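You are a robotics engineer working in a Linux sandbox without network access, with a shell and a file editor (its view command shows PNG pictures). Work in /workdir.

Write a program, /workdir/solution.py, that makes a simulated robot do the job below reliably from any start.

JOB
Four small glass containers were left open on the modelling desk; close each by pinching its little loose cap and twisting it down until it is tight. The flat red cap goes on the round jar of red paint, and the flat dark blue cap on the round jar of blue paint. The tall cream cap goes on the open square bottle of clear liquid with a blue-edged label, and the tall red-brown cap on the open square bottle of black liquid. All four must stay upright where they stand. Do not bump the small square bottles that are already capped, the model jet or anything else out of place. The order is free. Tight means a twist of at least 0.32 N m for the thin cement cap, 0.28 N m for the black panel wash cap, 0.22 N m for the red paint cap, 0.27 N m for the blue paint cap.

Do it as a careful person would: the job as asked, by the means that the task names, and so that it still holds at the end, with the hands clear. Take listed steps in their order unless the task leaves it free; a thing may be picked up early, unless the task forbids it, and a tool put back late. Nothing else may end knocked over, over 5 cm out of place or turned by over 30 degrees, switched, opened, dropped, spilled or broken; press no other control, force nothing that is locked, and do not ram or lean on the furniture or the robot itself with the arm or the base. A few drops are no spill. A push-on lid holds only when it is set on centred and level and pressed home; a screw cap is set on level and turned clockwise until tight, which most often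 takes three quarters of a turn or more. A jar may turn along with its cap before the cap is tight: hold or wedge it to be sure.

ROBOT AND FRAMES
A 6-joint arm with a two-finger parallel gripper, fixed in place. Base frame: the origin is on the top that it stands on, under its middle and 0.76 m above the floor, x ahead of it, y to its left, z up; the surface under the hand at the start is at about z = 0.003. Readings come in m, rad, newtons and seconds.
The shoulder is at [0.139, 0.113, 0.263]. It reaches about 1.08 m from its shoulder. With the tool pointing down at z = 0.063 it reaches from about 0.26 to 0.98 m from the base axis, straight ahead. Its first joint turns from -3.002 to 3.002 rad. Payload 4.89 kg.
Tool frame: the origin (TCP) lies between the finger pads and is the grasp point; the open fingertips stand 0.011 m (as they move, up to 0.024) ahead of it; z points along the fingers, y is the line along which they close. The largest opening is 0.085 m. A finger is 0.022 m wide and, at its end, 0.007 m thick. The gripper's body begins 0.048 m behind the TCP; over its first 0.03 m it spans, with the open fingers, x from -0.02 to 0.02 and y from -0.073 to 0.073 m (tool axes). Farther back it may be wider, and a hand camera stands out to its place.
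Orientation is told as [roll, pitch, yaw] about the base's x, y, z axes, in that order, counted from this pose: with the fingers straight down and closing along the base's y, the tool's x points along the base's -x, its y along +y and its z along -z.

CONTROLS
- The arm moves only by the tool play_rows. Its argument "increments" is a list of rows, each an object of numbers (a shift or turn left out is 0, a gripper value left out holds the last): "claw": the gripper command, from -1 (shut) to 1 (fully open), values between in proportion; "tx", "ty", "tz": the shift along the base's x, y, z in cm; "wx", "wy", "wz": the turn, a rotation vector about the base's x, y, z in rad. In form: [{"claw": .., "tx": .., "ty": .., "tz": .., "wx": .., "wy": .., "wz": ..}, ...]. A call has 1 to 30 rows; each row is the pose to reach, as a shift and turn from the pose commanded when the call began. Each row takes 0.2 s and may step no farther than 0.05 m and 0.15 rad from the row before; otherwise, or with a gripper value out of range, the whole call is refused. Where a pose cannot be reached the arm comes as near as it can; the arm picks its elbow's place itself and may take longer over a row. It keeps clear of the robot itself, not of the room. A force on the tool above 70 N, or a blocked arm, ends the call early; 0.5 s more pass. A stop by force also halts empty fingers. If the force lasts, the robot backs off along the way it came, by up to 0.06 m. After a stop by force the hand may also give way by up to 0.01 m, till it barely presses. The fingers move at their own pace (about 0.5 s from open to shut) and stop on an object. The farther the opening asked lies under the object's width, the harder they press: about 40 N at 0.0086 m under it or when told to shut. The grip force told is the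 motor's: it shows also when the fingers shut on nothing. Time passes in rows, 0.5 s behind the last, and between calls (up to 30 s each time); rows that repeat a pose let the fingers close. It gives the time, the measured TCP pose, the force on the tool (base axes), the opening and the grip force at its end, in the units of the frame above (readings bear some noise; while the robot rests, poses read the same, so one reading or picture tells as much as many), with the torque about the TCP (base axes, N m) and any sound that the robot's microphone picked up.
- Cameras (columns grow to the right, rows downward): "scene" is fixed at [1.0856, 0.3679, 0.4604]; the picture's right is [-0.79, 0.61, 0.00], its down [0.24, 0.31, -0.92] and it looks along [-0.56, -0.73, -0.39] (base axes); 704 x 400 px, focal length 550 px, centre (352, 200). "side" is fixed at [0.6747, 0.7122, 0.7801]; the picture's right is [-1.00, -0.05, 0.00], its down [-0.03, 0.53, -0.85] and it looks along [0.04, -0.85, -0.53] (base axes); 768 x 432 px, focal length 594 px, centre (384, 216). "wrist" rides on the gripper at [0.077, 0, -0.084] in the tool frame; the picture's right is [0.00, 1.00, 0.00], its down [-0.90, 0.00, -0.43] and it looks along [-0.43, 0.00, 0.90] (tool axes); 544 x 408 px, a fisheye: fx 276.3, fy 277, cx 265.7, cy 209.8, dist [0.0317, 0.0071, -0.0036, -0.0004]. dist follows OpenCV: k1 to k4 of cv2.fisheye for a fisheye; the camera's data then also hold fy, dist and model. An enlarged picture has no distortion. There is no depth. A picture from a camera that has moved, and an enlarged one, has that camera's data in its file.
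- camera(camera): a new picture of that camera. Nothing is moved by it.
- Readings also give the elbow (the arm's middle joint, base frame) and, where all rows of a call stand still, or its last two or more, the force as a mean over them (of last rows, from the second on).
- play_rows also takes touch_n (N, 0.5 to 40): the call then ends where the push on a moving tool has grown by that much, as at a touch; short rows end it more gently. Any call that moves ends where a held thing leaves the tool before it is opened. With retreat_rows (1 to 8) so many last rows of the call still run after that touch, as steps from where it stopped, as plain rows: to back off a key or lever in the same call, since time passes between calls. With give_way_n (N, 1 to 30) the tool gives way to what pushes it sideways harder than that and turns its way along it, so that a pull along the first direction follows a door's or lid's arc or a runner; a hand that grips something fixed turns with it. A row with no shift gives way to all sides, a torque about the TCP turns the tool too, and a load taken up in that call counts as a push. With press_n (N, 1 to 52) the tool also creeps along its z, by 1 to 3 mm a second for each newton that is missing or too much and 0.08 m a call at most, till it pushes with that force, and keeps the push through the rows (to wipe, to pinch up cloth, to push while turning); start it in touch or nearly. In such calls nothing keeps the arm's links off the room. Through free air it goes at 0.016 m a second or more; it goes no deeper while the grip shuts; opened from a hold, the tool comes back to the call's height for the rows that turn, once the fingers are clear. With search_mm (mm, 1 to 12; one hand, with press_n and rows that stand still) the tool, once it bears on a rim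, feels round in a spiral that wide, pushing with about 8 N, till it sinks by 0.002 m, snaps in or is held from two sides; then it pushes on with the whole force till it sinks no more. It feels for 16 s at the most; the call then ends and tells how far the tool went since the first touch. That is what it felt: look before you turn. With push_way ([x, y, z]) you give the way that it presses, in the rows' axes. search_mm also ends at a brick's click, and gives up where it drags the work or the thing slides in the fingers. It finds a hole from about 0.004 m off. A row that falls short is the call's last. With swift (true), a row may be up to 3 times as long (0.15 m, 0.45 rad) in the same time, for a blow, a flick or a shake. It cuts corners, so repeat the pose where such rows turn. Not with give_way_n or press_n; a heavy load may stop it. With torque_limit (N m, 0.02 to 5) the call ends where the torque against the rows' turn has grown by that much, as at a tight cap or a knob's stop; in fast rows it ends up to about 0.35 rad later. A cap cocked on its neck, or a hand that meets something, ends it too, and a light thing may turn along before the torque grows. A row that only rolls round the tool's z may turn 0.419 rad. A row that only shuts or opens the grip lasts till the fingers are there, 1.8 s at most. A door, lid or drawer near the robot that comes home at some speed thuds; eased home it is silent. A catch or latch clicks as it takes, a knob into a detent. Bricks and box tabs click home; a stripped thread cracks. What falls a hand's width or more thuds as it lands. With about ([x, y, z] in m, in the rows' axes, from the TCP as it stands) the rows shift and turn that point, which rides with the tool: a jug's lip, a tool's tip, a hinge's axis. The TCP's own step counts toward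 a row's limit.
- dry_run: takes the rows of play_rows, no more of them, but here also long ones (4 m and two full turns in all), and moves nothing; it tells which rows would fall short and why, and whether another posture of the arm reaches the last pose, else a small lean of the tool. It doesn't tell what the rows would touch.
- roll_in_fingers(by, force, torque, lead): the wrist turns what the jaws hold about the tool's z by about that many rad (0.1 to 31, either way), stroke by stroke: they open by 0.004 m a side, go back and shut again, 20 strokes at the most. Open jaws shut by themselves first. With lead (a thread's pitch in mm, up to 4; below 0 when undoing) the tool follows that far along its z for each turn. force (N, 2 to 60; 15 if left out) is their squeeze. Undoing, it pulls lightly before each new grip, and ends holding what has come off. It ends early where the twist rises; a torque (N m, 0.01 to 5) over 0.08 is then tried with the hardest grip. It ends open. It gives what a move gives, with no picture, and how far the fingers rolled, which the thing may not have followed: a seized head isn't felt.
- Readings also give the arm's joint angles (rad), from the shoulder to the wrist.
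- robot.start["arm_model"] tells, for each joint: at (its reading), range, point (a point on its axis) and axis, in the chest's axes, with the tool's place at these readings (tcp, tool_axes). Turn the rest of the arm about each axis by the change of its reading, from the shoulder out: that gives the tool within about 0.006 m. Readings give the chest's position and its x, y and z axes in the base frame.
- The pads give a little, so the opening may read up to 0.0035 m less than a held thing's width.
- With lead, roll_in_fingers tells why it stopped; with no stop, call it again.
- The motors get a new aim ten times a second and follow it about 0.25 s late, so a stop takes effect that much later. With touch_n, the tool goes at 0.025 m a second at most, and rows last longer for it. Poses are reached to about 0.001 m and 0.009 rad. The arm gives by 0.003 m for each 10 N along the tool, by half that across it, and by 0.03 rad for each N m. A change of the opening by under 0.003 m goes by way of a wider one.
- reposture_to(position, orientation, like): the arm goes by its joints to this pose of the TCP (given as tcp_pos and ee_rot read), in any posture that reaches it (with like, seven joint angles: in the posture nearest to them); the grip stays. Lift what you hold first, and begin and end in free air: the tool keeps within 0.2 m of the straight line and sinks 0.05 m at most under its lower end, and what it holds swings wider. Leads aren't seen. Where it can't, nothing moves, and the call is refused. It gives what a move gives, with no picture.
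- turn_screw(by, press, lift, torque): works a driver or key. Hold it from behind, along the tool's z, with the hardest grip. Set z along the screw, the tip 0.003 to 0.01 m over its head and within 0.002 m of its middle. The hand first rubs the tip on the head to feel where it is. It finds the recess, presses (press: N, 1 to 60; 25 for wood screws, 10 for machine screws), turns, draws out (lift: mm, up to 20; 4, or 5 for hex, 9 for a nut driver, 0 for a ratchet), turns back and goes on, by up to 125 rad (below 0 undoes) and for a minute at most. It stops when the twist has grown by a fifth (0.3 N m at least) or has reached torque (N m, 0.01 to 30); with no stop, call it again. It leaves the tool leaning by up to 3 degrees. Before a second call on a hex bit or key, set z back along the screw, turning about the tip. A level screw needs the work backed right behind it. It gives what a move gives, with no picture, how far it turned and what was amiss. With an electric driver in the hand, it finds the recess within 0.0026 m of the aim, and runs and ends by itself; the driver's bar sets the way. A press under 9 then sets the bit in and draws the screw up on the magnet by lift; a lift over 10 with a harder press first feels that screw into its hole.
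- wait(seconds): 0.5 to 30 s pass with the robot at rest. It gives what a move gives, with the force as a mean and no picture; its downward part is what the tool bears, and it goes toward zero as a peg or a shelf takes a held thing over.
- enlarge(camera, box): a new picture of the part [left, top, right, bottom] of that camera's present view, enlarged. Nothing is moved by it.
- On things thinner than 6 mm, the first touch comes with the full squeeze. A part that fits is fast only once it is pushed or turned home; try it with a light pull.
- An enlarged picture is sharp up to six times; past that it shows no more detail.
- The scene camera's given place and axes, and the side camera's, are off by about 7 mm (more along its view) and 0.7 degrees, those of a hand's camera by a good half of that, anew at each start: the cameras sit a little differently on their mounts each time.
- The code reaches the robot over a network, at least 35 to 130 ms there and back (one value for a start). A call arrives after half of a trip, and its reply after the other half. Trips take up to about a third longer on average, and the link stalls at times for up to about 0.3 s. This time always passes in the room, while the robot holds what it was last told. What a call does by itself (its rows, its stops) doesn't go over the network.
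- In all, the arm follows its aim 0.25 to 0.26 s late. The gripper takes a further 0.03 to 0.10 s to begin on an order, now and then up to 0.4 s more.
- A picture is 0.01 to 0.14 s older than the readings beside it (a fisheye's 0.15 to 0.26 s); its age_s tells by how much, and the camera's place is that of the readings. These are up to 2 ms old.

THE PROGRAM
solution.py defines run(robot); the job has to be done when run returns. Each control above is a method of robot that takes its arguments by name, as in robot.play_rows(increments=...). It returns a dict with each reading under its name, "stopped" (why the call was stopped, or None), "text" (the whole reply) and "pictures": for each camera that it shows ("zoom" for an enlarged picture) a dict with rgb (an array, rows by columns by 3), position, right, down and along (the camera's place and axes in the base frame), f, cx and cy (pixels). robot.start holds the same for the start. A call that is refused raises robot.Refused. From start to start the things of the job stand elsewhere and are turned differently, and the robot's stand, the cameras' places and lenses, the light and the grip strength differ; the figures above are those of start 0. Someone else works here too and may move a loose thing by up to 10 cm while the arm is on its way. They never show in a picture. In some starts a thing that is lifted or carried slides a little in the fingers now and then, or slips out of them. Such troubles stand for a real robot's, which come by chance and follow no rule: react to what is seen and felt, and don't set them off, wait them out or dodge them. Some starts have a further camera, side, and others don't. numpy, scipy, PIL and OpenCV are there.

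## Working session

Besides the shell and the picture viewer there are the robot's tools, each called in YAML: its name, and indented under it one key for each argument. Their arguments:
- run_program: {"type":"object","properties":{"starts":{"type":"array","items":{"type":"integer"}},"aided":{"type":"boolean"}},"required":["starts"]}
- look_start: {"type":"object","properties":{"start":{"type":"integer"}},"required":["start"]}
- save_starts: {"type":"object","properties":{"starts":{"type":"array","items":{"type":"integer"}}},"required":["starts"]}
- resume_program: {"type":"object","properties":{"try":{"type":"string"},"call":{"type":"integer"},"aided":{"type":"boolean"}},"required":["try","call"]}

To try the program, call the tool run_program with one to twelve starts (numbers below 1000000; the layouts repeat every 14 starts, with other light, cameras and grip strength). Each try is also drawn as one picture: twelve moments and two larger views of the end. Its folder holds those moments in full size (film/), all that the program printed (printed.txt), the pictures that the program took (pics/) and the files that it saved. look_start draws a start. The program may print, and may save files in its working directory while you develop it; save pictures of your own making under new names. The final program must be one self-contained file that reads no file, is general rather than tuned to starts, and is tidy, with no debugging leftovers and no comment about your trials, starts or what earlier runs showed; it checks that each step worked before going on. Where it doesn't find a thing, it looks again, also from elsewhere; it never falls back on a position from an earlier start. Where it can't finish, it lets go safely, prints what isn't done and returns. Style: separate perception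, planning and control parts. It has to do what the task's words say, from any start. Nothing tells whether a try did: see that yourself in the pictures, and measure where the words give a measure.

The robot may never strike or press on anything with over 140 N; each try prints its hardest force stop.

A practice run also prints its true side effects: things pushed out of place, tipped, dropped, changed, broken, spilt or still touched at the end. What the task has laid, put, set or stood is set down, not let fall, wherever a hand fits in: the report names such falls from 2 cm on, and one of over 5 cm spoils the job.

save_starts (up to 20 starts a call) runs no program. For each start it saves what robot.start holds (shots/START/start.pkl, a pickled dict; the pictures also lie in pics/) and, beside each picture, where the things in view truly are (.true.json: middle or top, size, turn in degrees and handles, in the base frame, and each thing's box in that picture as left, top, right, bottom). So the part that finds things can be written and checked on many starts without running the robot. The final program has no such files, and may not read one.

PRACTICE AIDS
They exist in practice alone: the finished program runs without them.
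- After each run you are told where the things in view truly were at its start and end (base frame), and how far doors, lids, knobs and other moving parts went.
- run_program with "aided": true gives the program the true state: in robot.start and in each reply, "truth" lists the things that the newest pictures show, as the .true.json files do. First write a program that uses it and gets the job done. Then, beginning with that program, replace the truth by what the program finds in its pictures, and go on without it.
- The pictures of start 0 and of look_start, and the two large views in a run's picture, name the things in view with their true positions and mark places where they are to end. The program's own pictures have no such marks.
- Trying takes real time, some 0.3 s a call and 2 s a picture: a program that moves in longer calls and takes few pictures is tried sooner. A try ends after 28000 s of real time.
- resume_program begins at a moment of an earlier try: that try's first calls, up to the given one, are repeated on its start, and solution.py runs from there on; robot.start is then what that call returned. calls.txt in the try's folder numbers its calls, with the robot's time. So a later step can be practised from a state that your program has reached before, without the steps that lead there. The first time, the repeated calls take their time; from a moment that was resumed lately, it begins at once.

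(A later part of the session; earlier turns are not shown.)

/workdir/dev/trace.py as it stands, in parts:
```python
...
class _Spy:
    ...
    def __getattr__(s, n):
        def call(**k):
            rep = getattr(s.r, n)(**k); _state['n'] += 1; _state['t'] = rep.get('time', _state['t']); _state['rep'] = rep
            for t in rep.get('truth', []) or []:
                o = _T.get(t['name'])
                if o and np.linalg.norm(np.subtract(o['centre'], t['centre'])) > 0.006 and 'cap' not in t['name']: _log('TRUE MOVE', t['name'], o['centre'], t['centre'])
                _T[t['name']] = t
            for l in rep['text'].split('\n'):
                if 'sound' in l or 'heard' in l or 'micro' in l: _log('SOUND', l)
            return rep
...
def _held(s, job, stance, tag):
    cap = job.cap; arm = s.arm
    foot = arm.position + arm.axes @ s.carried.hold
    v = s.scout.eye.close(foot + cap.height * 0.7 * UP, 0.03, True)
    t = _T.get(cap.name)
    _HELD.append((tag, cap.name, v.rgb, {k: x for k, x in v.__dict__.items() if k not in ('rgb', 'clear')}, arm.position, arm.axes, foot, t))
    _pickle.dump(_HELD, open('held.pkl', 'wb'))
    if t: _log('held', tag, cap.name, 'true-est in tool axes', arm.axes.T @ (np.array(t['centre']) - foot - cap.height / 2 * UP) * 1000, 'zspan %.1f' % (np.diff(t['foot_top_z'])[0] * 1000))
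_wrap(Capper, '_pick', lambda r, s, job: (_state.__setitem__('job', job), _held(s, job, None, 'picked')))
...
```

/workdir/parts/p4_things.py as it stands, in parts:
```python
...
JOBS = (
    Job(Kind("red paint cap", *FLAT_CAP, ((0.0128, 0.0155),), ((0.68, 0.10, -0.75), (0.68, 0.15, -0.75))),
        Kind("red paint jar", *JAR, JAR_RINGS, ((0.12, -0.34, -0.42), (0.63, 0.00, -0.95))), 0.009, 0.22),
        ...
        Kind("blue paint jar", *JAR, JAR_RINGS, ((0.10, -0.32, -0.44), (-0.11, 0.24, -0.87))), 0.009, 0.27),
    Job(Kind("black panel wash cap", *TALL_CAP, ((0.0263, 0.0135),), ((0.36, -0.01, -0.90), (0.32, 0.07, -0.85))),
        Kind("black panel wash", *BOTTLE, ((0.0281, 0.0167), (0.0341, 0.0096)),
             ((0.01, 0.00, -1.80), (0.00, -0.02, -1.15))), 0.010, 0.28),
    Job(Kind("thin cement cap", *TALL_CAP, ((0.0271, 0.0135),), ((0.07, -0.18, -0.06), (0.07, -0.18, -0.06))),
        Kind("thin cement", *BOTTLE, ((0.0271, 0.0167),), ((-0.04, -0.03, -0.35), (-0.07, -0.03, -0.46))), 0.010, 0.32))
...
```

```bash
cd /workdir; awk 'NR%12==1' tmp/mem.log | cut -c1-70; for d in runs/023*; do echo == $d; grep -h -E "held (picked|hover)|SOUND|TRUE MOVE|PRINT.*(cut|turns|not|moved)|cpu" $d/trace.txt | sed 's/true-est in tool axes//; s/ paint cap//; s/ panel wash cap//; s/thin cement cap/cream/; s/held //; s/zspan/h/; s/^\[[0-9]* [0-9]*\]//' | tr -s ' ' | tr '\n' ';'; echo; done
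```

```text
06:28:07 Mem: 3984 307 3732 13 138 3677 0.00 0.01 0.10 1/131 4855
06:30:08 Mem: 3984 1023 2852 13 334 2961 2.90 0.82 0.36 3/172 5020
06:32:08 Mem: 3984 1625 2185 13 399 2359 1.83 1.09 0.52 7/173 5094
06:34:09 Mem: 3984 2310 1513 13 386 1674 13.10 5.45 2.17 15/173 5166
06:36:09 Mem: 3984 2045 1775 13 390 1938 5.31 5.26 2.52 2/174 5240
06:38:10 Mem: 3984 2026 1772 13 412 1957 4.35 4.81 2.68 2/173 5313
06:40:10 Mem: 3984 2057 1751 13 403 1927 1.38 3.64 2.51 3/172 5386
06:42:10 Mem: 3984 2070 1778 13 364 1914 0.66 2.64 2.28 2/172 5458
06:44:10 Mem: 3984 2059 1783 13 371 1925 0.86 2.03 2.10 3/171 5530
06:46:10 Mem: 3984 2064 1775 13 374 1920 0.34 1.46 1.88 2/171 5602
06:48:10 Mem: 3984 2072 1778 13 364 1912 0.55 1.13 1.70 2/171 5674
06:50:11 Mem: 3984 2065 1766 13 383 1919 0.61 0.96 1.57 2/172 5747
06:52:11 Mem: 3984 2068 1764 13 384 1916 0.68 0.81 1.43 2/172 5819
06:54:11 Mem: 3984 1917 1885 13 414 2067 0.37 0.63 1.28 3/169 5893
06:56:11 Mem: 3984 1577 2255 13 385 2407 0.12 0.48 1.15 2/161 5975
06:58:11 Mem: 3984 945 2883 13 389 3039 0.24 0.40 1.03 3/144 6092
07:00:11 Mem: 3984 711 3188 13 318 3273 0.18 0.32 0.92 2/136 6173
07:02:12 Mem: 3984 705 3233 13 279 3279 0.16 0.26 0.82 2/135 6245
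07:04:12 Mem: 3984 510 3444 13 262 3474 0.03 0.18 0.72 1/132 6328
07:06:12 Mem: 3984 362 3633 13 221 3622 0.00 0.11 0.63 2/128 6400
== runs/023_start0
 TRUE MOVE lid [0.938, -0.288, 0.016] [0.966, -0.289, 0.016]; TRUE MOVE lid [0.966, -0.289, 0.016] [0.938, -0.288, 0.016]; TRUE MOVE lid [0.938, -0.288, 0.016] [0.966, -0.289, 0.016]; TRUE MOVE lid [0.966, -0.289, 0.016] [0.938, -0.288, 0.016]; TRUE MOVE lid [0.938, -0.288, 0.016] [0.966, -0.289, 0.016]; TRUE MOVE lid [0.966, -0.289, 0.016] [0.938, -0.288, 0.016]; TRUE MOVE pipette [0.449, -0.443, 0.031] [0.445, -0.45, 0.027]; TRUE MOVE pipette [0.445, -0.45, 0.027] [0.442, -0.469, 0.036]; TRUE MOVE pipette [0.442, -0.469, 0.036] [0.449, -0.443, 0.031]; TRUE MOVE pipette [0.449, -0.443, 0.031] [0.442, -0.469, 0.036]; TRUE MOVE pipette [0.442, -0.469, 0.036] [0.445, -0.45, 0.027]; TRUE MOVE pipette [0.445, -0.45, 0.027] [0.45, -0.466, 0.027]; TRUE MOVE pipette [0.45, -0.466, 0.027] [0.444, -0.444, 0.039]; TRUE MOVE pipette [0.444, -0.444, 0.039] [0.449, -0.461, 0.036]; TRUE MOVE pipette [0.449, -0.461, 0.036] [0.449, -0.443, 0.031]; TRUE MOVE pipette [0.449, -0.443, 0.031] [0.442, -0.469, 0.036]; TRUE MOVE pipette [0.442, -0.469, 0.036] [0.445, -0.45, 0.027]; TRUE MOVE pipette [0.445, -0.45, 0.027] [0.45, -0.466, 0.027]; TRUE MOVE pipette [0.45, -0.466, 0.027] [0.444, -0.444, 0.039]; TRUE MOVE pipette [0.444, -0.444, 0.039] [0.449, -0.461, 0.036]; TRUE MOVE pipette [0.449, -0.461, 0.036] [0.444, -0.472, 0.029]; TRUE MOVE pipette [0.444, -0.472, 0.029] [0.449, -0.443, 0.031]; TRUE MOVE portion cup [0.584, -0.532, 0.032] [0.584, -0.532, 0.044]; TRUE MOVE portion cup [0.584, -0.532, 0.032] [0.584, -0.532, 0.044]; TRUE MOVE lid [0.938, -0.288, 0.016] [1.086, -0.528, 0.157]; TRUE MOVE portion cup [0.584, -0.532, 0.032] [0.584, -0.532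, 0.044]; TRUE MOVE pipette [0.449, -0.443, 0.031] [0.442, -0.469, 0.036]; TRUE MOVE pipette [0.442, -0.469, 0.036] [0.445, -0.45, 0.027]; TRUE MOVE pipette [0.445, -0.45, 0.027] [0.45, -0.466, 0.027]; TRUE MOVE pipette [0.45, -0.466, 0.027] [0.444, -0.444, 0.039]; TRUE MOVE pipette [0.444, -0.444, 0.039] [0.444, -0.472, 0.029]; TRUE MOVE pipette [0.444, -0.472, 0.029] [0.449, -0.461, 0.036]; TRUE MOVE pipette [0.449, -0.461, 0.036] [0.449, -0.443, 0.031]; TRUE MOVE pipette [0.449, -0.443, 0.031] [0.442, -0.469, 0.036]; TRUE MOVE pipette [0.442, -0.469, 0.036] [0.445, -0.45, 0.027]; TRUE MOVE pipette [0.445, -0.45, 0.027] [0.45, -0.466, 0.027]; TRUE MOVE pipette [0.45, -0.466, 0.027] [0.444, -0.444, 0.039]; TRUE MOVE pipette [0.444, -0.444, 0.039] [0.449, -0.461, 0.036]; TRUE MOVE pipette [0.449, -0.461, 0.036] [0.444, -0.472, 0.029]; TRUE MOVE lid [1.086, -0.528, 0.157] [0.938, -0.288, 0.016]; TRUE MOVE lid [0.938, -0.288, 0.016] [0.966, -0.289, 0.016]; TRUE MOVE lid [0.966, -0.289, 0.016] [0.938, -0.288, 0.016]; TRUE MOVE lid [0.938, -0.288, 0.016] [0.966, -0.289, 0.016]; TRUE MOVE lid [0.966, -0.289, 0.016] [0.938, -0.288, 0.016]; TRUE MOVE lid [0.938, -0.288, 0.016] [0.966, -0.289, 0.016]; TRUE MOVE lid [0.966, -0.289, 0.016] [0.994, -0.284, 0.016]; TRUE MOVE lid [0.994, -0.284, 0.016] [0.938, -0.288, 0.016]; TRUE MOVE lid [0.938, -0.288, 0.016] [0.966, -0.289, 0.016]; TRUE MOVE lid [0.966, -0.289, 0.016] [0.994, -0.284, 0.016]; TRUE MOVE lid [0.994, -0.284, 0.016] [0.938, -0.288, 0.016]; TRUE MOVE lid [0.938, -0.288, 0.016] [0.966, -0.289, 0.016]; TRUE MOVE lid [0.966, -0.289, 0.016] [0.938, -0.288, 0.016]; TRUE MOVE lid [0.938, -0.288, 0.016] [0.966, -0.289, 0.016]; TRUE MOVE portion cup [0.584, -0.532, 0.035] [0.584, -0.532, 0.044]; TRUE MOVE portion cup [0.584, -0.532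, 0.032] [0.584, -0.532, 0.044]; TRUE MOVE portion cup [0.584, -0.532, 0.032] [0.584, -0.532, 0.044]; TRUE MOVE portion cup [0.584, -0.532, 0.035] [0.584, -0.532, 0.044]; TRUE MOVE lid [0.966, -0.289, 0.016] [0.938, -0.288, 0.016]; TRUE MOVE lid [0.938, -0.288, 0.016] [0.966, -0.289, 0.016]; TRUE MOVE lid [0.966, -0.289, 0.016] [0.938, -0.288, 0.016]; TRUE MOVE lid [0.938, -0.288, 0.016] [0.966, -0.289, 0.016]; TRUE MOVE lid [0.966, -0.289, 0.016] [0.938, -0.288, 0.016]; TRUE MOVE lid [0.938, -0.288, 0.016] [0.966, -0.289, 0.016]; TRUE MOVE lid [0.966, -0.289, 0.016] [0.994, -0.284, 0.016]; TRUE MOVE lid [0.994, -0.284, 0.016] [0.938, -0.288, 0.016]; TRUE MOVE lid [0.938, -0.288, 0.016] [0.966, -0.289, 0.016]; TRUE MOVE lid [0.966, -0.289, 0.016] [0.994, -0.284, 0.016]; TRUE MOVE lid [0.994, -0.284, 0.016] [0.938, -0.288, 0.016]; TRUE MOVE lid [0.938, -0.288, 0.016] [0.966, -0.289, 0.016]; TRUE MOVE lid [0.966, -0.289, 0.016] [0.994, -0.284, 0.016]; TRUE MOVE lid [0.994, -0.284, 0.016] [0.938, -0.288, 0.016]; TRUE MOVE lid [0.938, -0.288, 0.016] [0.966, -0.289, 0.016]; TRUE MOVE lid [0.966, -0.289, 0.016] [0.994, -0.284, 0.016]; TRUE MOVE lid [0.994, -0.284, 0.016] [0.938, -0.288, 0.016]; TRUE MOVE portion cup [0.584, -0.532, 0.035] [0.584, -0.532, 0.044]; TRUE MOVE portion cup [0.584, -0.532, 0.044] [0.584, -0.532, 0.035]; TRUE MOVE portion cup [0.584, -0.532, 0.029] [0.584, -0.532, 0.041]; TRUE MOVE portion cup [0.584, -0.532, 0.044] [0.584, -0.532, 0.035]; TRUE MOVE portion cup [0.584, -0.532, 0.029] [0.584, -0.532, 0.041]; TRUE MOVE portion cup [0.584, -0.532, 0.044] [0.584, -0.532, 0.035]; TRUE MOVE portion cup [0.584, -0.532, 0.029] [0.584, -0.532, 0.041]; TRUE MOVE portion cup [0.584, -0.532, 0.044] [0.584, -0.532, 0.035]; TRUE MOVE portion cup [0.584, -0.532, 0.029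] [0.584, -0.532, 0.041]; TRUE MOVE portion cup [0.584, -0.532, 0.044] [0.584, -0.532, 0.035]; TRUE MOVE portion cup [0.584, -0.532, 0.029] [0.584, -0.532, 0.041]; TRUE MOVE portion cup [0.584, -0.532, 0.044] [0.584, -0.532, 0.035]; TRUE MOVE portion cup [0.584, -0.532, 0.029] [0.584, -0.532, 0.044]; picked cream [ 0.1 0.2 -0.8] h 27.0; hover cream [ 0.4 0.4 -0.7] h 26.0; picked red [ 1.6 0.3 -0.2] h 13.0; hover red [ 0.8 -0.1 -0.1] h 13.0; picked black [ 0.3 -0.2 -1.7] h 27.0; hover black [ 0.1 -0. -2.3] h 26.0; TRUE MOVE lid [0.938, -0.288, 0.016] [0.966, -0.289, 0.016]; TRUE MOVE lid [0.966, -0.289, 0.016] [0.938, -0.288, 0.016]; TRUE MOVE lid [0.938, -0.288, 0.016] [0.966, -0.289, 0.016]; TRUE MOVE lid [0.966, -0.289, 0.016] [0.994, -0.284, 0.016]; TRUE MOVE lid [0.994, -0.284, 0.016] [0.938, -0.288, 0.016]; TRUE MOVE lid [0.938, -0.288, 0.016] [0.966, -0.289, 0.016]; TRUE MOVE lid [0.966, -0.289, 0.016] [0.994, -0.284, 0.016]; TRUE MOVE lid [0.994, -0.284, 0.016] [0.938, -0.288, 0.016]; TRUE MOVE lid [0.938, -0.288, 0.016] [0.966, -0.289, 0.016]; TRUE MOVE lid [0.966, -0.289, 0.016] [0.938, -0.288, 0.016]; TRUE MOVE lid [0.938, -0.288, 0.016] [0.966, -0.289, 0.016]; TRUE MOVE lid [0.966, -0.289, 0.016] [0.938, -0.288, 0.016]; TRUE MOVE lid [0.938, -0.288, 0.016] [0.966, -0.289, 0.016]; TRUE MOVE lid [0.966, -0.289, 0.016] [0.938, -0.288, 0.016]; TRUE MOVE lid [0.938, -0.288, 0.016] [0.966, -0.289, 0.016]; TRUE MOVE lid [0.966, -0.289, 0.016] [0.938, -0.288, 0.016]; TRUE MOVE lid [0.938, -0.288, 0.016] [0.966, -0.289, 0.016]; TRUE MOVE lid [0.966, -0.289, 0.016] [0.938, -0.288, 0.016]; TRUE MOVE lid [0.938, -0.288, 0.016] [0.966, -0.289, 0.016]; TRUE MOVE lid [0.966, -0.289, 0.016] [0.994, -0.284, 0.016]; TRUE MOVE lid [0.994, -0.284, 0.016] [0.938, -0.288, 0.016]; TRUE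 MOVE lid [0.938, -0.288, 0.016] [0.966, -0.289, 0.016]; TRUE MOVE lid [0.966, -0.289, 0.016] [0.938, -0.288, 0.016]; TRUE MOVE lid [0.938, -0.288, 0.016] [0.966, -0.289, 0.016]; TRUE MOVE lid [0.966, -0.289, 0.016] [0.994, -0.284, 0.016]; TRUE MOVE lid [0.994, -0.284, 0.016] [0.938, -0.288, 0.016]; TRUE MOVE lid [0.938, -0.288, 0.016] [0.966, -0.289, 0.016]; TRUE MOVE lid [0.966, -0.289, 0.016] [0.994, -0.284, 0.016]; TRUE MOVE lid [0.994, -0.284, 0.016] [0.938, -0.288, 0.016]; TRUE MOVE lid [0.938, -0.288, 0.016] [0.966, -0.289, 0.016]; TRUE MOVE lid [0.966, -0.289, 0.016] [0.994, -0.284, 0.016]; TRUE MOVE lid [0.994, -0.284, 0.016] [0.938, -0.288, 0.016]; TRUE MOVE lid [0.938, -0.288, 0.016] [0.966, -0.289, 0.016]; TRUE MOVE lid [0.966, -0.289, 0.016] [0.994, -0.284, 0.016]; TRUE MOVE lid [0.994, -0.284, 0.016] [0.938, -0.288, 0.016]; TRUE MOVE lid [0.938, -0.288, 0.016] [0.966, -0.289, 0.016]; TRUE MOVE lid [0.966, -0.289, 0.016] [0.994, -0.284, 0.016]; TRUE MOVE lid [0.994, -0.284, 0.016] [0.938, -0.288, 0.016]; TRUE MOVE lid [0.938, -0.288, 0.016] [0.966, -0.289, 0.016]; TRUE MOVE lid [0.966, -0.289, 0.016] [0.994, -0.284, 0.016]; TRUE MOVE lid [0.994, -0.284, 0.016] [0.938, -0.288, 0.016]; TRUE MOVE lid [0.938, -0.288, 0.016] [0.966, -0.289, 0.016]; TRUE MOVE lid [0.966, -0.289, 0.016] [0.994, -0.284, 0.016]; picked blue [ 0.9 -0.2 -0.6] h 13.0; TRUE MOVE lid [0.994, -0.284, 0.016] [0.938, -0.288, 0.016]; TRUE MOVE lid [0.938, -0.288, 0.016] [0.966, -0.289, 0.016]; TRUE MOVE lid [0.966, -0.289, 0.016] [0.938, -0.288, 0.016]; TRUE MOVE lid [0.938, -0.288, 0.016] [0.966, -0.289, 0.016]; TRUE MOVE lid [0.966, -0.289, 0.016] [0.938, -0.288, 0.016]; TRUE MOVE lid [0.938, -0.288, 0.016] [0.966, -0.289, 0.016]; TRUE MOVE lid [0.966, -0.289, 0.016] [0.938, -0.288, 0.016];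 TRUE MOVE lid [0.938, -0.288, 0.016] [0.966, -0.289, 0.016]; TRUE MOVE lid [0.966, -0.289, 0.016] [0.938, -0.288, 0.016]; TRUE MOVE lid [0.938, -0.288, 0.016] [0.966, -0.289, 0.016]; hover blue [ 1. -0. -1.5] h 14.0; TRUE MOVE lid [0.966, -0.289, 0.016] [0.938, -0.288, 0.016]; TRUE MOVE lid [0.938, -0.288, 0.016] [0.966, -0.289, 0.016]; TRUE MOVE lid [0.966, -0.289, 0.016] [0.994, -0.284, 0.016]; TRUE MOVE lid [0.994, -0.284, 0.016] [0.938, -0.288, 0.016]; TRUE MOVE lid [0.938, -0.288, 0.016] [0.966, -0.289, 0.016]; TRUE MOVE lid [0.966, -0.289, 0.016] [0.994, -0.284, 0.016]; TRUE MOVE lid [0.994, -0.284, 0.016] [0.938, -0.288, 0.016]; TRUE MOVE lid [0.938, -0.288, 0.016] [0.966, -0.289, 0.016]; TRUE MOVE lid [0.966, -0.289, 0.016] [0.994, -0.284, 0.016]; TRUE MOVE lid [0.994, -0.284, 0.016] [0.938, -0.288, 0.016]; TRUE MOVE lid [0.938, -0.288, 0.016] [0.966, -0.289, 0.016]; TRUE MOVE lid [0.966, -0.289, 0.016] [0.994, -0.284, 0.016]; TRUE MOVE lid [0.994, -0.284, 0.016] [0.938, -0.288, 0.016]; TRUE MOVE lid [0.938, -0.288, 0.016] [0.966, -0.289, 0.016]; TRUE MOVE lid [0.966, -0.289, 0.016] [0.994, -0.284, 0.016]; TRUE MOVE lid [0.994, -0.284, 0.016] [0.938, -0.288, 0.016]; TRUE MOVE lid [0.938, -0.288, 0.016] [0.966, -0.289, 0.016]; TRUE MOVE lid [0.966, -0.289, 0.016] [0.994, -0.284, 0.016]; TRUE MOVE lid [0.994, -0.284, 0.016] [0.938, -0.288, 0.016]; TRUE MOVE lid [0.938, -0.288, 0.016] [0.966, -0.289, 0.016]; TRUE MOVE lid [0.966, -0.289, 0.016] [0.994, -0.284, 0.016]; TRUE MOVE lid [0.994, -0.284, 0.016] [0.938, -0.288, 0.016]; TRUE MOVE lid [0.938, -0.288, 0.016] [0.966, -0.289, 0.016]; TRUE MOVE lid [0.966, -0.289, 0.016] [0.994, -0.284, 0.016]; TRUE MOVE lid [0.994, -0.284, 0.016] [0.938, -0.288, 0.016]; TRUE MOVE lid [0.938, -0.288, 0.016] [0.966, -0.289, 0.016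]; TRUE MOVE lid [0.966, -0.289, 0.016] [0.994, -0.284, 0.016]; TRUE MOVE lid [0.994, -0.284, 0.016] [0.938, -0.288, 0.016]; TRUE MOVE lid [0.938, -0.288, 0.016] [0.966, -0.289, 0.016]; TRUE MOVE lid [0.966, -0.289, 0.016] [0.994, -0.284, 0.016]; TRUE MOVE lid [0.994, -0.284, 0.016] [0.938, -0.288, 0.016]; TRUE MOVE lid [0.938, -0.288, 0.016] [0.966, -0.289, 0.016]; TRUE MOVE lid [0.966, -0.289, 0.016] [0.994, -0.284, 0.016]; TRUE MOVE lid [0.994, -0.284, 0.016] [0.938, -0.288, 0.016]; TRUE MOVE lid [0.938, -0.288, 0.016] [0.966, -0.289, 0.016]; TRUE MOVE lid [0.966, -0.289, 0.016] [0.994, -0.284, 0.016]; TRUE MOVE lid [0.994, -0.284, 0.016] [0.938, -0.288, 0.016]; TRUE MOVE lid [0.938, -0.288, 0.016] [0.966, -0.289, 0.016]; TRUE MOVE lid [0.966, -0.289, 0.016] [0.994, -0.284, 0.016]; TRUE MOVE lid [0.994, -0.284, 0.016] [0.938, -0.288, 0.016]; TRUE MOVE lid [0.938, -0.288, 0.016] [0.966, -0.289, 0.016]; TRUE MOVE lid [0.966, -0.289, 0.016] [0.994, -0.284, 0.016]; TRUE MOVE lid [0.994, -0.284, 0.016] [0.938, -0.288, 0.016]; TRUE MOVE lid [0.938, -0.288, 0.016] [0.966, -0.289, 0.016]; TRUE MOVE lid [0.966, -0.289, 0.016] [0.994, -0.284, 0.016]; TRUE MOVE lid [0.994, -0.284, 0.016] [0.938, -0.288, 0.016]; TRUE MOVE lid [0.938, -0.288, 0.016] [0.966, -0.289, 0.016]; TRUE MOVE lid [0.966, -0.289, 0.016] [0.994, -0.284, 0.016]; TRUE MOVE lid [0.994, -0.284, 0.016] [0.938, -0.288, 0.016]; TRUE MOVE lid [0.938, -0.288, 0.016] [0.966, -0.289, 0.016]; TRUE MOVE lid [0.966, -0.289, 0.016] [0.994, -0.284, 0.016]; TRUE MOVE lid [0.994, -0.284, 0.016] [0.938, -0.288, 0.016]; TRUE MOVE lid [0.938, -0.288, 0.016] [0.966, -0.289, 0.016]; TRUE MOVE lid [0.966, -0.289, 0.016] [0.994, -0.284, 0.016]; TRUE MOVE lid [0.994, -0.284, 0.016] [0.938, -0.288, 0.016]; TRUE MOVE lid [0.938, -0.288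, 0.016] [0.966, -0.289, 0.016]; TRUE MOVE lid [0.966, -0.289, 0.016] [0.994, -0.284, 0.016]; TRUE MOVE lid [0.994, -0.284, 0.016] [0.938, -0.288, 0.016]; TRUE MOVE lid [0.938, -0.288, 0.016] [0.966, -0.289, 0.016]; TRUE MOVE lid [0.966, -0.289, 0.016] [0.994, -0.284, 0.016]; TRUE MOVE lid [0.994, -0.284, 0.016] [0.938, -0.288, 0.016]; TRUE MOVE lid [0.938, -0.288, 0.016] [0.966, -0.289, 0.016]; TRUE MOVE lid [0.966, -0.289, 0.016] [0.994, -0.284, 0.016]; TRUE MOVE lid [0.994, -0.284, 0.016] [0.938, -0.288, 0.016]; TRUE MOVE lid [0.938, -0.288, 0.016] [0.966, -0.289, 0.016]; TRUE MOVE lid [0.966, -0.289, 0.016] [0.994, -0.284, 0.016]; TRUE MOVE lid [0.994, -0.284, 0.016] [0.938, -0.288, 0.016]; TRUE MOVE lid [0.938, -0.288, 0.016] [0.966, -0.289, 0.016]; TRUE MOVE lid [0.966, -0.289, 0.016] [0.994, -0.284, 0.016]; TRUE MOVE lid [0.994, -0.284, 0.016] [0.938, -0.288, 0.016]; TRUE MOVE lid [0.938, -0.288, 0.016] [0.966, -0.289, 0.016]; TRUE MOVE lid [0.966, -0.289, 0.016] [0.994, -0.284, 0.016]; TRUE MOVE lid [0.994, -0.284, 0.016] [0.938, -0.288, 0.016]; TRUE MOVE lid [0.938, -0.288, 0.016] [0.966, -0.289, 0.016]; TRUE MOVE lid [0.966, -0.289, 0.016] [0.994, -0.284, 0.016]; TRUE MOVE lid [0.994, -0.284, 0.016] [0.938, -0.288, 0.016]; TRUE MOVE lid [0.938, -0.288, 0.016] [0.966, -0.289, 0.016]; TRUE MOVE lid [0.966, -0.289, 0.016] [0.994, -0.284, 0.016]; TRUE MOVE lid [0.994, -0.284, 0.016] [0.938, -0.288, 0.016]; TRUE MOVE lid [0.938, -0.288, 0.016] [0.966, -0.289, 0.016]; TRUE MOVE lid [0.966, -0.289, 0.016] [0.994, -0.284, 0.016]; TRUE MOVE lid [0.994, -0.284, 0.016] [0.938, -0.288, 0.016]; TRUE MOVE lid [0.938, -0.288, 0.016] [0.966, -0.289, 0.016]; TRUE MOVE lid [0.966, -0.289, 0.016] [0.994, -0.284, 0.016]; TRUE MOVE lid [0.994, -0.284, 0.016] [0.938, -0.288, 0.016];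 TRUE MOVE lid [0.938, -0.288, 0.016] [0.966, -0.289, 0.016]; TRUE MOVE lid [0.966, -0.289, 0.016] [0.994, -0.284, 0.016]; TRUE MOVE lid [0.994, -0.284, 0.016] [0.938, -0.288, 0.016]; TRUE MOVE lid [0.938, -0.288, 0.016] [0.966, -0.289, 0.016]; TRUE MOVE lid [0.966, -0.289, 0.016] [0.994, -0.284, 0.016]; TRUE MOVE lid [0.994, -0.284, 0.016] [0.938, -0.288, 0.016]; TRUE MOVE lid [0.938, -0.288, 0.016] [0.966, -0.289, 0.016]; TRUE MOVE lid [0.966, -0.289, 0.016] [0.938, -0.288, 0.016]; TRUE MOVE lid [0.938, -0.288, 0.016] [0.966, -0.289, 0.016]; TRUE MOVE lid [0.966, -0.289, 0.016] [0.938, -0.288, 0.016]; TRUE MOVE lid [0.938, -0.288, 0.016] [0.966, -0.289, 0.016]; TRUE MOVE lid [0.966, -0.289, 0.016] [0.938, -0.288, 0.016]; TRUE MOVE lid [0.938, -0.288, 0.016] [0.966, -0.289, 0.016]; TRUE MOVE lid [0.966, -0.289, 0.016] [0.938, -0.288, 0.016]; TRUE MOVE lid [0.938, -0.288, 0.016] [0.966, -0.289, 0.016]; TRUE MOVE lid [0.966, -0.289, 0.016] [0.938, -0.288, 0.016]; TRUE MOVE lid [0.938, -0.288, 0.016] [0.966, -0.289, 0.016]; TRUE MOVE lid [0.966, -0.289, 0.016] [0.938, -0.288, 0.016]; TRUE MOVE lid [0.938, -0.288, 0.016] [0.966, -0.289, 0.016]; TRUE MOVE lid [0.966, -0.289, 0.016] [0.938, -0.288, 0.016]; TRUE MOVE lid [0.938, -0.288, 0.016] [0.966, -0.289, 0.016]; TRUE MOVE lid [0.966, -0.289, 0.016] [0.938, -0.288, 0.016]; TRUE MOVE lid [0.938, -0.288, 0.016] [0.966, -0.289, 0.016]; TRUE MOVE lid [0.966, -0.289, 0.016] [0.994, -0.284, 0.016]; TRUE MOVE lid [0.994, -0.284, 0.016] [0.938, -0.288, 0.016]; TRUE MOVE lid [0.938, -0.288, 0.016] [0.966, -0.289, 0.016]; TRUE MOVE lid [0.966, -0.289, 0.016] [0.994, -0.284, 0.016]; TRUE MOVE lid [0.994, -0.284, 0.016] [0.938, -0.288, 0.016]; TRUE MOVE lid [0.938, -0.288, 0.016] [0.966, -0.289, 0.016]; TRUE MOVE lid [0.966, -0.289, 0.016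] [0.994, -0.284, 0.016]; TRUE MOVE lid [0.994, -0.284, 0.016] [0.938, -0.288, 0.016]; TRUE MOVE lid [0.938, -0.288, 0.016] [0.966, -0.289, 0.016]; TRUE MOVE lid [0.966, -0.289, 0.016] [0.994, -0.284, 0.016]; TRUE MOVE lid [0.994, -0.284, 0.016] [0.938, -0.288, 0.016]; TRUE MOVE lid [0.938, -0.288, 0.016] [0.966, -0.289, 0.016]; TRUE MOVE lid [0.966, -0.289, 0.016] [0.994, -0.284, 0.016]; TRUE MOVE lid [0.994, -0.284, 0.016] [0.938, -0.288, 0.016]; TRUE MOVE lid [0.938, -0.288, 0.016] [0.966, -0.289, 0.016]; TRUE MOVE lid [0.966, -0.289, 0.016] [0.994, -0.284, 0.016]; TRUE MOVE lid [0.994, -0.284, 0.016] [0.938, -0.288, 0.016]; TRUE MOVE lid [0.938, -0.288, 0.016] [0.966, -0.289, 0.016]; TRUE MOVE lid [0.966, -0.289, 0.016] [0.994, -0.284, 0.016]; TRUE MOVE lid [0.994, -0.284, 0.016] [0.938, -0.288, 0.016]; TRUE MOVE lid [0.938, -0.288, 0.016] [0.966, -0.289, 0.016]; TRUE MOVE lid [0.966, -0.289, 0.016] [0.994, -0.284, 0.016]; TRUE MOVE lid [0.994, -0.284, 0.016] [0.938, -0.288, 0.016]; TRUE MOVE lid [0.938, -0.288, 0.016] [0.966, -0.289, 0.016]; TRUE MOVE lid [0.966, -0.289, 0.016] [0.994, -0.284, 0.016]; TRUE MOVE lid [0.994, -0.284, 0.016] [0.938, -0.288, 0.016]; TRUE MOVE lid [0.938, -0.288, 0.016] [0.966, -0.289, 0.016]; TRUE MOVE lid [0.966, -0.289, 0.016] [0.994, -0.284, 0.016]; TRUE MOVE lid [0.994, -0.284, 0.016] [0.938, -0.288, 0.016]; TRUE MOVE lid [0.938, -0.288, 0.016] [0.966, -0.289, 0.016]; TRUE MOVE lid [0.966, -0.289, 0.016] [0.994, -0.284, 0.016]; TRUE MOVE lid [0.994, -0.284, 0.016] [0.938, -0.288, 0.016]; TRUE MOVE lid [0.938, -0.288, 0.016] [0.966, -0.289, 0.016]; TRUE MOVE lid [0.966, -0.289, 0.016] [0.994, -0.284, 0.016]; TRUE MOVE lid [0.994, -0.284, 0.016] [0.938, -0.288, 0.016]; TRUE MOVE lid [0.938, -0.288, 0.016] [0.966, -0.289, 0.016]; TRUE MOVE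 lid [0.966, -0.289, 0.016] [0.938, -0.288, 0.016]; TRUE MOVE lid [0.938, -0.288, 0.016] [0.966, -0.289, 0.016]; cpu 125 rss 436;
< truncated lines 24-39 >
...UE MOVE pipette [0.442, -0.469, 0.036] [0.447, -0.453, 0.019]; TRUE MOVE lid [0.966, -0.289, 0.016] [0.938, -0.288, 0.016]; TRUE MOVE portion cup [0.584, -0.532, 0.035] [0.584, -0.532, 0.044]; TRUE MOVE portion cup [0.584, -0.532, 0.029] [0.584, -0.532, 0.044]; TRUE MOVE portion cup [0.584, -0.532, 0.029] [0.584, -0.532, 0.044]; picked cream [-0.3 -0.3 -0.4] h 26.0; hover cream [-0.4 -0.7 -0.6] h 26.0; TRUE MOVE lid [0.938, -0.288, 0.016] [0.966, -0.289, 0.016]; TRUE MOVE lid [0.966, -0.289, 0.016] [0.994, -0.284, 0.016]; TRUE MOVE lid [0.994, -0.284, 0.016] [0.938, -0.288, 0.016]; TRUE MOVE lid [0.938, -0.288, 0.016] [0.966, -0.289, 0.016]; TRUE MOVE lid [0.966, -0.289, 0.016] [0.994, -0.284, 0.016]; TRUE MOVE lid [0.994, -0.284, 0.016] [0.938, -0.288, 0.016]; TRUE MOVE lid [0.938, -0.288, 0.016] [0.966, -0.289, 0.016]; TRUE MOVE lid [0.966, -0.289, 0.016] [0.994, -0.284, 0.016]; TRUE MOVE lid [0.994, -0.284, 0.016] [0.938, -0.288, 0.016]; TRUE MOVE lid [0.938, -0.288, 0.016] [0.966, -0.289, 0.016]; TRUE MOVE lid [0.966, -0.289, 0.016] [0.994, -0.284, 0.016]; TRUE MOVE lid [0.994, -0.284, 0.016] [0.938, -0.288, 0.016]; TRUE MOVE lid [0.938, -0.288, 0.016] [0.966, -0.289, 0.016]; TRUE MOVE lid [0.966, -0.289, 0.016] [0.994, -0.284, 0.016]; TRUE MOVE lid [0.994, -0.284, 0.016] [0.938, -0.288, 0.016]; TRUE MOVE lid [0.938, -0.288, 0.016] [0.966, -0.289, 0.016]; TRUE MOVE lid [0.966, -0.289, 0.016] [0.994, -0.284, 0.016]; TRUE MOVE lid [0.994, -0.284, 0.016] [0.938, -0.288, 0.016]; TRUE MOVE lid [0.938, -0.288, 0.016] [0.966, -0.289, 0.016]; TRUE MOVE lid [0.966, -0.289, 0.016] [0.994, -0.284, 0.016]; TRUE MOVE lid [0.994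, -0.284, 0.016] [0.938, -0.288, 0.016]; TRUE MOVE lid [0.938, -0.288, 0.016] [0.966, -0.289, 0.016]; TRUE MOVE lid [0.966, -0.289, 0.016] [0.994, -0.284, 0.016]; TRUE MOVE lid [0.994, -0.284, 0.016] [0.938, -0.288, 0.016]; TRUE MOVE lid [0.938, -0.288, 0.016] [0.966, -0.289, 0.016]; TRUE MOVE lid [0.966, -0.289, 0.016] [0.994, -0.284, 0.016]; TRUE MOVE lid [0.994, -0.284, 0.016] [0.938, -0.288, 0.016]; TRUE MOVE lid [0.938, -0.288, 0.016] [0.966, -0.289, 0.016]; TRUE MOVE lid [0.966, -0.289, 0.016] [0.994, -0.284, 0.016]; TRUE MOVE lid [0.994, -0.284, 0.016] [0.938, -0.288, 0.016]; TRUE MOVE lid [0.938, -0.288, 0.016] [0.966, -0.289, 0.016]; TRUE MOVE lid [0.966, -0.289, 0.016] [0.994, -0.284, 0.016]; TRUE MOVE lid [0.994, -0.284, 0.016] [0.938, -0.288, 0.016]; TRUE MOVE lid [0.938, -0.288, 0.016] [0.966, -0.289, 0.016]; TRUE MOVE lid [0.966, -0.289, 0.016] [0.994, -0.284, 0.016]; TRUE MOVE lid [0.994, -0.284, 0.016] [0.938, -0.288, 0.016]; TRUE MOVE lid [0.938, -0.288, 0.016] [0.966, -0.289, 0.016]; TRUE MOVE lid [0.966, -0.289, 0.016] [0.994, -0.284, 0.016]; TRUE MOVE lid [0.994, -0.284, 0.016] [0.938, -0.288, 0.016]; TRUE MOVE lid [0.938, -0.288, 0.016] [0.966, -0.289, 0.016]; TRUE MOVE lid [0.966, -0.289, 0.016] [0.994, -0.284, 0.016]; TRUE MOVE lid [0.994, -0.284, 0.016] [0.938, -0.288, 0.016]; TRUE MOVE lid [0.938, -0.288, 0.016] [0.966, -0.289, 0.016]; TRUE MOVE lid [0.966, -0.289, 0.016] [0.994, -0.284, 0.016]; TRUE MOVE lid [0.994, -0.284, 0.016] [0.938, -0.288, 0.016]; TRUE MOVE lid [0.938, -0.288, 0.016] [0.966, -0.289, 0.016]; TRUE MOVE lid [0.966, -0.289, 0.016] [0.994, -0.284, 0.016]; picked blue [1.5 0.1 0.7] h 13.0; hover blue [ 0.5 -0.3 0.7] h 14.0; picked red [ 0. 0. -1.1] h 13.0; TRUE MOVE portion cup [0.584, -0.532, 0.032] [0.584, -0.532, 0.044]; TRUE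 MOVE portion cup [0.584, -0.532, 0.032] [0.584, -0.532, 0.044]; TRUE MOVE portion cup [0.584, -0.532, 0.032] [0.584, -0.532, 0.044]; TRUE MOVE portion cup [0.584, -0.532, 0.032] [0.584, -0.532, 0.044]; hover red [-0.9 -0.2 -0.6] h 13.0; TRUE MOVE portion cup [0.584, -0.532, 0.032] [0.584, -0.532, 0.044]; TRUE MOVE portion cup [0.584, -0.532, 0.029] [0.584, -0.532, 0.044]; TRUE MOVE portion cup [0.584, -0.532, 0.029] [0.584, -0.532, 0.044]; TRUE MOVE portion cup [0.584, -0.532, 0.029] [0.584, -0.532, 0.044]; TRUE MOVE portion cup [0.584, -0.532, 0.029] [0.584, -0.532, 0.044]; TRUE MOVE portion cup [0.584, -0.532, 0.029] [0.584, -0.532, 0.044]; TRUE MOVE portion cup [0.584, -0.532, 0.029] [0.584, -0.532, 0.044]; TRUE MOVE portion cup [0.584, -0.532, 0.029] [0.584, -0.532, 0.044]; TRUE MOVE portion cup [0.584, -0.532, 0.029] [0.584, -0.532, 0.044]; TRUE MOVE portion cup [0.584, -0.532, 0.029] [0.584, -0.532, 0.044]; TRUE MOVE portion cup [0.584, -0.532, 0.029] [0.584, -0.532, 0.044]; TRUE MOVE portion cup [0.584, -0.532, 0.029] [0.584, -0.532, 0.044]; TRUE MOVE portion cup [0.584, -0.532, 0.029] [0.584, -0.532, 0.044]; TRUE MOVE portion cup [0.584, -0.532, 0.029] [0.584, -0.532, 0.044]; TRUE MOVE portion cup [0.584, -0.532, 0.029] [0.584, -0.532, 0.044]; TRUE MOVE portion cup [0.584, -0.532, 0.029] [0.584, -0.532, 0.044]; TRUE MOVE portion cup [0.584, -0.532, 0.029] [0.584, -0.532, 0.044]; TRUE MOVE portion cup [0.584, -0.532, 0.029] [0.584, -0.532, 0.044]; TRUE MOVE portion cup [0.584, -0.532, 0.029] [0.584, -0.532, 0.044]; TRUE MOVE portion cup [0.584, -0.532, 0.029] [0.584, -0.532, 0.044]; TRUE MOVE portion cup [0.584, -0.532, 0.029] [0.584, -0.532, 0.044]; TRUE MOVE portion cup [0.584, -0.532, 0.029] [0.584, -0.532, 0.044]; TRUE MOVE portion cup [0.584, -0.532, 0.029]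 [0.584, -0.532, 0.044]; TRUE MOVE portion cup [0.584, -0.532, 0.029] [0.584, -0.532, 0.044]; TRUE MOVE portion cup [0.584, -0.532, 0.029] [0.584, -0.532, 0.044]; TRUE MOVE portion cup [0.584, -0.532, 0.029] [0.584, -0.532, 0.044]; TRUE MOVE portion cup [0.584, -0.532, 0.029] [0.584, -0.532, 0.044]; TRUE MOVE portion cup [0.584, -0.532, 0.029] [0.584, -0.532, 0.044]; TRUE MOVE portion cup [0.584, -0.532, 0.029] [0.584, -0.532, 0.044]; TRUE MOVE portion cup [0.584, -0.532, 0.029] [0.584, -0.532, 0.044]; TRUE MOVE portion cup [0.584, -0.532, 0.029] [0.584, -0.532, 0.044]; TRUE MOVE portion cup [0.584, -0.532, 0.029] [0.584, -0.532, 0.044]; TRUE MOVE portion cup [0.584, -0.532, 0.029] [0.584, -0.532, 0.044]; TRUE MOVE portion cup [0.584, -0.532, 0.029] [0.584, -0.532, 0.044]; TRUE MOVE portion cup [0.584, -0.532, 0.029] [0.584, -0.532, 0.044]; TRUE MOVE portion cup [0.584, -0.532, 0.029] [0.584, -0.532, 0.044]; TRUE MOVE portion cup [0.584, -0.532, 0.029] [0.584, -0.532, 0.044]; TRUE MOVE portion cup [0.584, -0.532, 0.029] [0.584, -0.532, 0.044]; TRUE MOVE portion cup [0.584, -0.532, 0.029] [0.584, -0.532, 0.044]; TRUE MOVE portion cup [0.584, -0.532, 0.029] [0.584, -0.532, 0.044]; TRUE MOVE portion cup [0.584, -0.532, 0.029] [0.584, -0.532, 0.044]; TRUE MOVE portion cup [0.584, -0.532, 0.029] [0.584, -0.532, 0.044]; TRUE MOVE portion cup [0.584, -0.532, 0.029] [0.584, -0.532, 0.044]; TRUE MOVE portion cup [0.584, -0.532, 0.029] [0.584, -0.532, 0.044]; TRUE MOVE portion cup [0.584, -0.532, 0.029] [0.584, -0.532, 0.044]; TRUE MOVE portion cup [0.584, -0.532, 0.029] [0.584, -0.532, 0.044]; TRUE MOVE portion cup [0.584, -0.532, 0.029] [0.584, -0.532, 0.044]; TRUE MOVE portion cup [0.584, -0.532, 0.029] [0.584, -0.532, 0.044]; TRUE MOVE portion cup [0.584, -0.532, 0.029] [0.584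, -0.532, 0.044]; TRUE MOVE portion cup [0.584, -0.532, 0.029] [0.584, -0.532, 0.044]; TRUE MOVE portion cup [0.584, -0.532, 0.029] [0.584, -0.532, 0.044]; TRUE MOVE portion cup [0.584, -0.532, 0.029] [0.584, -0.532, 0.044]; TRUE MOVE portion cup [0.584, -0.532, 0.029] [0.584, -0.532, 0.044]; TRUE MOVE portion cup [0.584, -0.532, 0.029] [0.584, -0.532, 0.044]; TRUE MOVE portion cup [0.584, -0.532, 0.029] [0.584, -0.532, 0.044]; TRUE MOVE portion cup [0.584, -0.532, 0.029] [0.584, -0.532, 0.044]; TRUE MOVE portion cup [0.584, -0.532, 0.032] [0.584, -0.532, 0.044]; TRUE MOVE portion cup [0.584, -0.532, 0.032] [0.584, -0.532, 0.044]; TRUE MOVE portion cup [0.584, -0.532, 0.032] [0.584, -0.532, 0.044]; TRUE MOVE portion cup [0.584, -0.532, 0.035] [0.584, -0.532, 0.044]; TRUE MOVE portion cup [0.584, -0.532, 0.035] [0.584, -0.532, 0.044]; TRUE MOVE portion cup [0.584, -0.532, 0.035] [0.584, -0.532, 0.044]; TRUE MOVE portion cup [0.584, -0.532, 0.035] [0.584, -0.532, 0.044]; TRUE MOVE portion cup [0.584, -0.532, 0.032] [0.584, -0.532, 0.044]; TRUE MOVE portion cup [0.584, -0.532, 0.032] [0.584, -0.532, 0.044]; TRUE MOVE portion cup [0.584, -0.532, 0.032] [0.584, -0.532, 0.044]; TRUE MOVE portion cup [0.584, -0.532, 0.029] [0.584, -0.532, 0.044]; TRUE MOVE portion cup [0.584, -0.532, 0.029] [0.584, -0.532, 0.044]; TRUE MOVE portion cup [0.584, -0.532, 0.029] [0.584, -0.532, 0.044]; TRUE MOVE portion cup [0.584, -0.532, 0.029] [0.584, -0.532, 0.044]; TRUE MOVE portion cup [0.584, -0.532, 0.029] [0.584, -0.532, 0.044]; TRUE MOVE portion cup [0.584, -0.532, 0.029] [0.584, -0.532, 0.044]; TRUE MOVE portion cup [0.584, -0.532, 0.029] [0.584, -0.532, 0.044]; TRUE MOVE portion cup [0.584, -0.532, 0.029] [0.584, -0.532, 0.044]; TRUE MOVE portion cup [0.584, -0.532, 0.029] [0.584, -0.532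, 0.044]; TRUE MOVE portion cup [0.584, -0.532, 0.029] [0.584, -0.532, 0.044]; TRUE MOVE portion cup [0.584, -0.532, 0.029] [0.584, -0.532, 0.044]; TRUE MOVE portion cup [0.584, -0.532, 0.029] [0.584, -0.532, 0.044]; TRUE MOVE portion cup [0.584, -0.532, 0.035] [0.584, -0.532, 0.044]; TRUE MOVE portion cup [0.584, -0.532, 0.035] [0.584, -0.532, 0.044]; TRUE MOVE lid [0.994, -0.284, 0.016] [0.938, -0.288, 0.016]; TRUE MOVE lid [0.938, -0.288, 0.016] [0.966, -0.289, 0.016]; TRUE MOVE lid [0.966, -0.289, 0.016] [0.938, -0.288, 0.016]; TRUE MOVE lid [0.938, -0.288, 0.016] [0.966, -0.289, 0.016]; TRUE MOVE lid [0.966, -0.289, 0.016] [0.938, -0.288, 0.016]; TRUE MOVE lid [0.938, -0.288, 0.016] [0.966, -0.289, 0.016]; TRUE MOVE lid [0.966, -0.289, 0.016] [0.938, -0.288, 0.016]; TRUE MOVE lid [0.938, -0.288, 0.016] [0.966, -0.289, 0.016]; TRUE MOVE lid [0.966, -0.289, 0.016] [0.938, -0.288, 0.016]; TRUE MOVE lid [0.938, -0.288, 0.016] [0.966, -0.289, 0.016]; TRUE MOVE lid [0.966, -0.289, 0.016] [0.938, -0.288, 0.016]; TRUE MOVE lid [0.938, -0.288, 0.016] [0.966, -0.289, 0.016]; TRUE MOVE lid [0.966, -0.289, 0.016] [0.938, -0.288, 0.016]; TRUE MOVE lid [0.938, -0.288, 0.016] [0.966, -0.289, 0.016]; picked black [ 0.8 -0.3 -2.3] h 26.0; TRUE MOVE portion cup [0.584, -0.532, 0.035] [0.584, -0.532, 0.044]; hover black [ 1.4 0.1 -2.8] h 26.0; TRUE MOVE pipette [0.447, -0.453, 0.019] [0.449, -0.443, 0.031]; TRUE MOVE pipette [0.449, -0.443, 0.031] [0.445, -0.45, 0.027]; TRUE MOVE pipette [0.445, -0.45, 0.027] [0.442, -0.469, 0.036]; TRUE MOVE pipette [0.442, -0.469, 0.036] [0.449, -0.443, 0.031]; TRUE MOVE pipette [0.449, -0.443, 0.031] [0.445, -0.45, 0.027]; TRUE MOVE pipette [0.445, -0.45, 0.027] [0.442, -0.469, 0.036]; cpu 137 rss 505;
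```

```bash
cd /workdir && sed -i "s/ and 'cap' not in t\['name'\]: _log/ and t['name'] in [j.container.name for j in JOBS]: _log/" dev/trace.py && for d in runs/023*; do sed -i -E '/TRUE MOVE (lid|pipette|portion cup)/d' $d/trace.txt; done; cat > dev/sum.sh <<'E'
for d in "$@"; do echo "== $d"; grep -h -E "held (picked|hover)|SOUND|TRUE MOVE|PRINT.*(cut|turns|not|moved|met|room|way|slip)|cpu" $d/trace.txt | sed 's/true-est in tool axes//; s/ paint cap//; s/ panel wash cap//; s/thin cement cap/cream/; s/held //; s/zspan/h/; s/^\[[0-9]* [0-9]*\]//; s/picked/P/; s/hover [a-z]*/H/' | tr -s ' ' | tr '\n' ';' | head -c 900; echo; done
E
sh dev/sum.sh runs/023*
```

```text
== runs/023_start0
 P cream [ 0.1 0.2 -0.8] h 27.0; H [ 0.4 0.4 -0.7] h 26.0; P red [ 1.6 0.3 -0.2] h 13.0; H [ 0.8 -0.1 -0.1] h 13.0; P black [ 0.3 -0.2 -1.7] h 27.0; H [ 0.1 -0. -2.3] h 26.0; P blue [ 0.9 -0.2 -0.6] h 13.0; H [ 1. -0. -1.5] h 14.0; cpu 125 rss 436;
== runs/023_start10
 P cream [-1.7 -0.2 -1. ] h 26.0; H [-1.1 -0.2 -0.8] h 26.0; P blue [-0.3 0.2 -1.8] h 14.0; H [-0.1 0.2 -1.9] h 14.0; P red [ 0.1 0.1 -1.4] h 13.0; H [ 0.5 0.1 -2.8] h 13.0; P black [ 0.6 0.2 -2.6] h 26.0; H [-0.2 -0.5 -2. ] h 26.0; cpu 137 rss 449;
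== runs/023_start13
 P red [ 1.2 -0.3 -1.2] h 13.0; H [ 0.5 0.2 -4.7] h 13.0; PRINT red paint jar: the red paint jar turns along with its cap; P cream [-0.2 -0.3 -0.4] h 26.0; H [ 0.1 0.4 -0.8] h 26.0; P blue [ 0.2 -0.3 -1.2] h 13.0; H [ 1.3 -0.4 -1.2] h 16.0; TRUE MOVE blue paint jar [0.862, 0.396, 0.024] [0.857, 0.391, 0.024]; P black [ 1.3 -0.1 -2.2] h 26.0; H [ 0.6 -0. -2.2] h 26.0; cpu 207 rss 495;
== runs/023_start3
 P cream [-0.2 0.3 -1. ] h 26.0; H [ 0.3 0.1 -1. ] h 26.0; P red [-0.2 -0.3 -1.7] h 14.0; H [-0.3 0.5 -4.6] h 14.0; P black [ 0.2 -0.4 -1.9] h 27.0; H [-0.2 -0.5 -2.7] h 26.0; P blue [-0.9 0.3 0.1] h 13.0; H [-0.8 0.1 -1.6] h 13.0; cpu 143 rss 494;
== runs/023_start4
 P cream [-0.6 -0.6 0.1] h 26.0; H [ 0.2 -0.2 -1.1] h 29.0; P blue [ 0.4 -0.1 0.5] h 13.0; H [ 0.3 0.2 -0.5] h 13.0; P red [-0.2 -0.2 -1.5] h 13.0; H [-0.2 0. -1.3] h 13.0; P black [-0.2 -0.1 -2.3] h 26.0; H [ 0.5 -0.3 -7.7] h 27.0; cpu 151 rss 457;
== runs/023_start5
 P cream [-1.3 -0.2 -0.4] h 26.0; H [-1.2 -0.5 -1. ] h 26.0; P red [ 0.1 -0.3 -0.2] h 13.0; H [-0.8 -0.1 -0.3] h 14.0; PRINT red paint jar: a move was cut short (stopped in row 3: the thing left the tool; the commanded pose is now the measured one); P black [ 0.5 -0.6 -2.8] h 27.0; H [ 0.2 0.1 -2.8] h 26.0; P blue [ 0.4 -0.3 0.3] h 13.0; H [ 0.7 -0.1 -0.7] h 13.0; cpu 156 rss 413;
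== runs/023_start6
 P red [-0.8 0.1 -0.8] h 13.0; H [-0.7 -0.1 -0.1] h 13.0; P cream [-1.4 -0.1 -0.9] h 26.0; H [-1.5 -0.1 -0.2] h 26.0; P blue [ 0.5 0. -0.2] h 13.0; H [ 0.6 -0. -1.2] h 13.0; P black [ 0. 0.5 -1.8] h 26.0; H [ 0.7 -0.4 -1.4] h 26.0; cpu 145 rss 482;
== runs/023_start8
 P cream [-0.8 -0.7 -1.1] h 26.0; H [-1. 0.1 -1.3] h 27.0; P red [ 0.6 0. -0.8] h 13.0; H [ 0.2 -0.6 -0.7] h 14.0; P blue [-0. 0.5 -0.2] h 13.0; H [-0.4 -0.4 -0.5] h 13.0; TRUE MOVE blue paint jar [0.896, -0.325, 0.024] [0.89, -0.332, 0.024]; PRINT blue paint jar: a move was cut short (stopped in row 1: the thing left the tool; the commanded pose is now the measured one); P black [-0.1 -0. -0.8] h 27.0; H [ 0.3 -0.3 -1.2] h 26.0; TRUE MOVE black panel wash [0.762, -0.475, 0.028] [0.767, -0.479, 0.028]; cpu 133 rss 463;
== runs/023_start9
 P cream [-0.3 -0.3 -0.4] h 26.0; H [-0.4 -0.7 -0.6] h 26.0; P blue [1.5 0.1 0.7] h 13.0; H [ 0.5 -0.3 0.7] h 14.0; P red [ 0. 0. -1.1] h 13.0; H [-0.9 -0.2 -0.6] h 13.0; P black [ 0.8 -0.3 -2.3] h 26.0; H [ 1.4 0.1 -2.8] h 26.0; cpu 137 rss 505;
```

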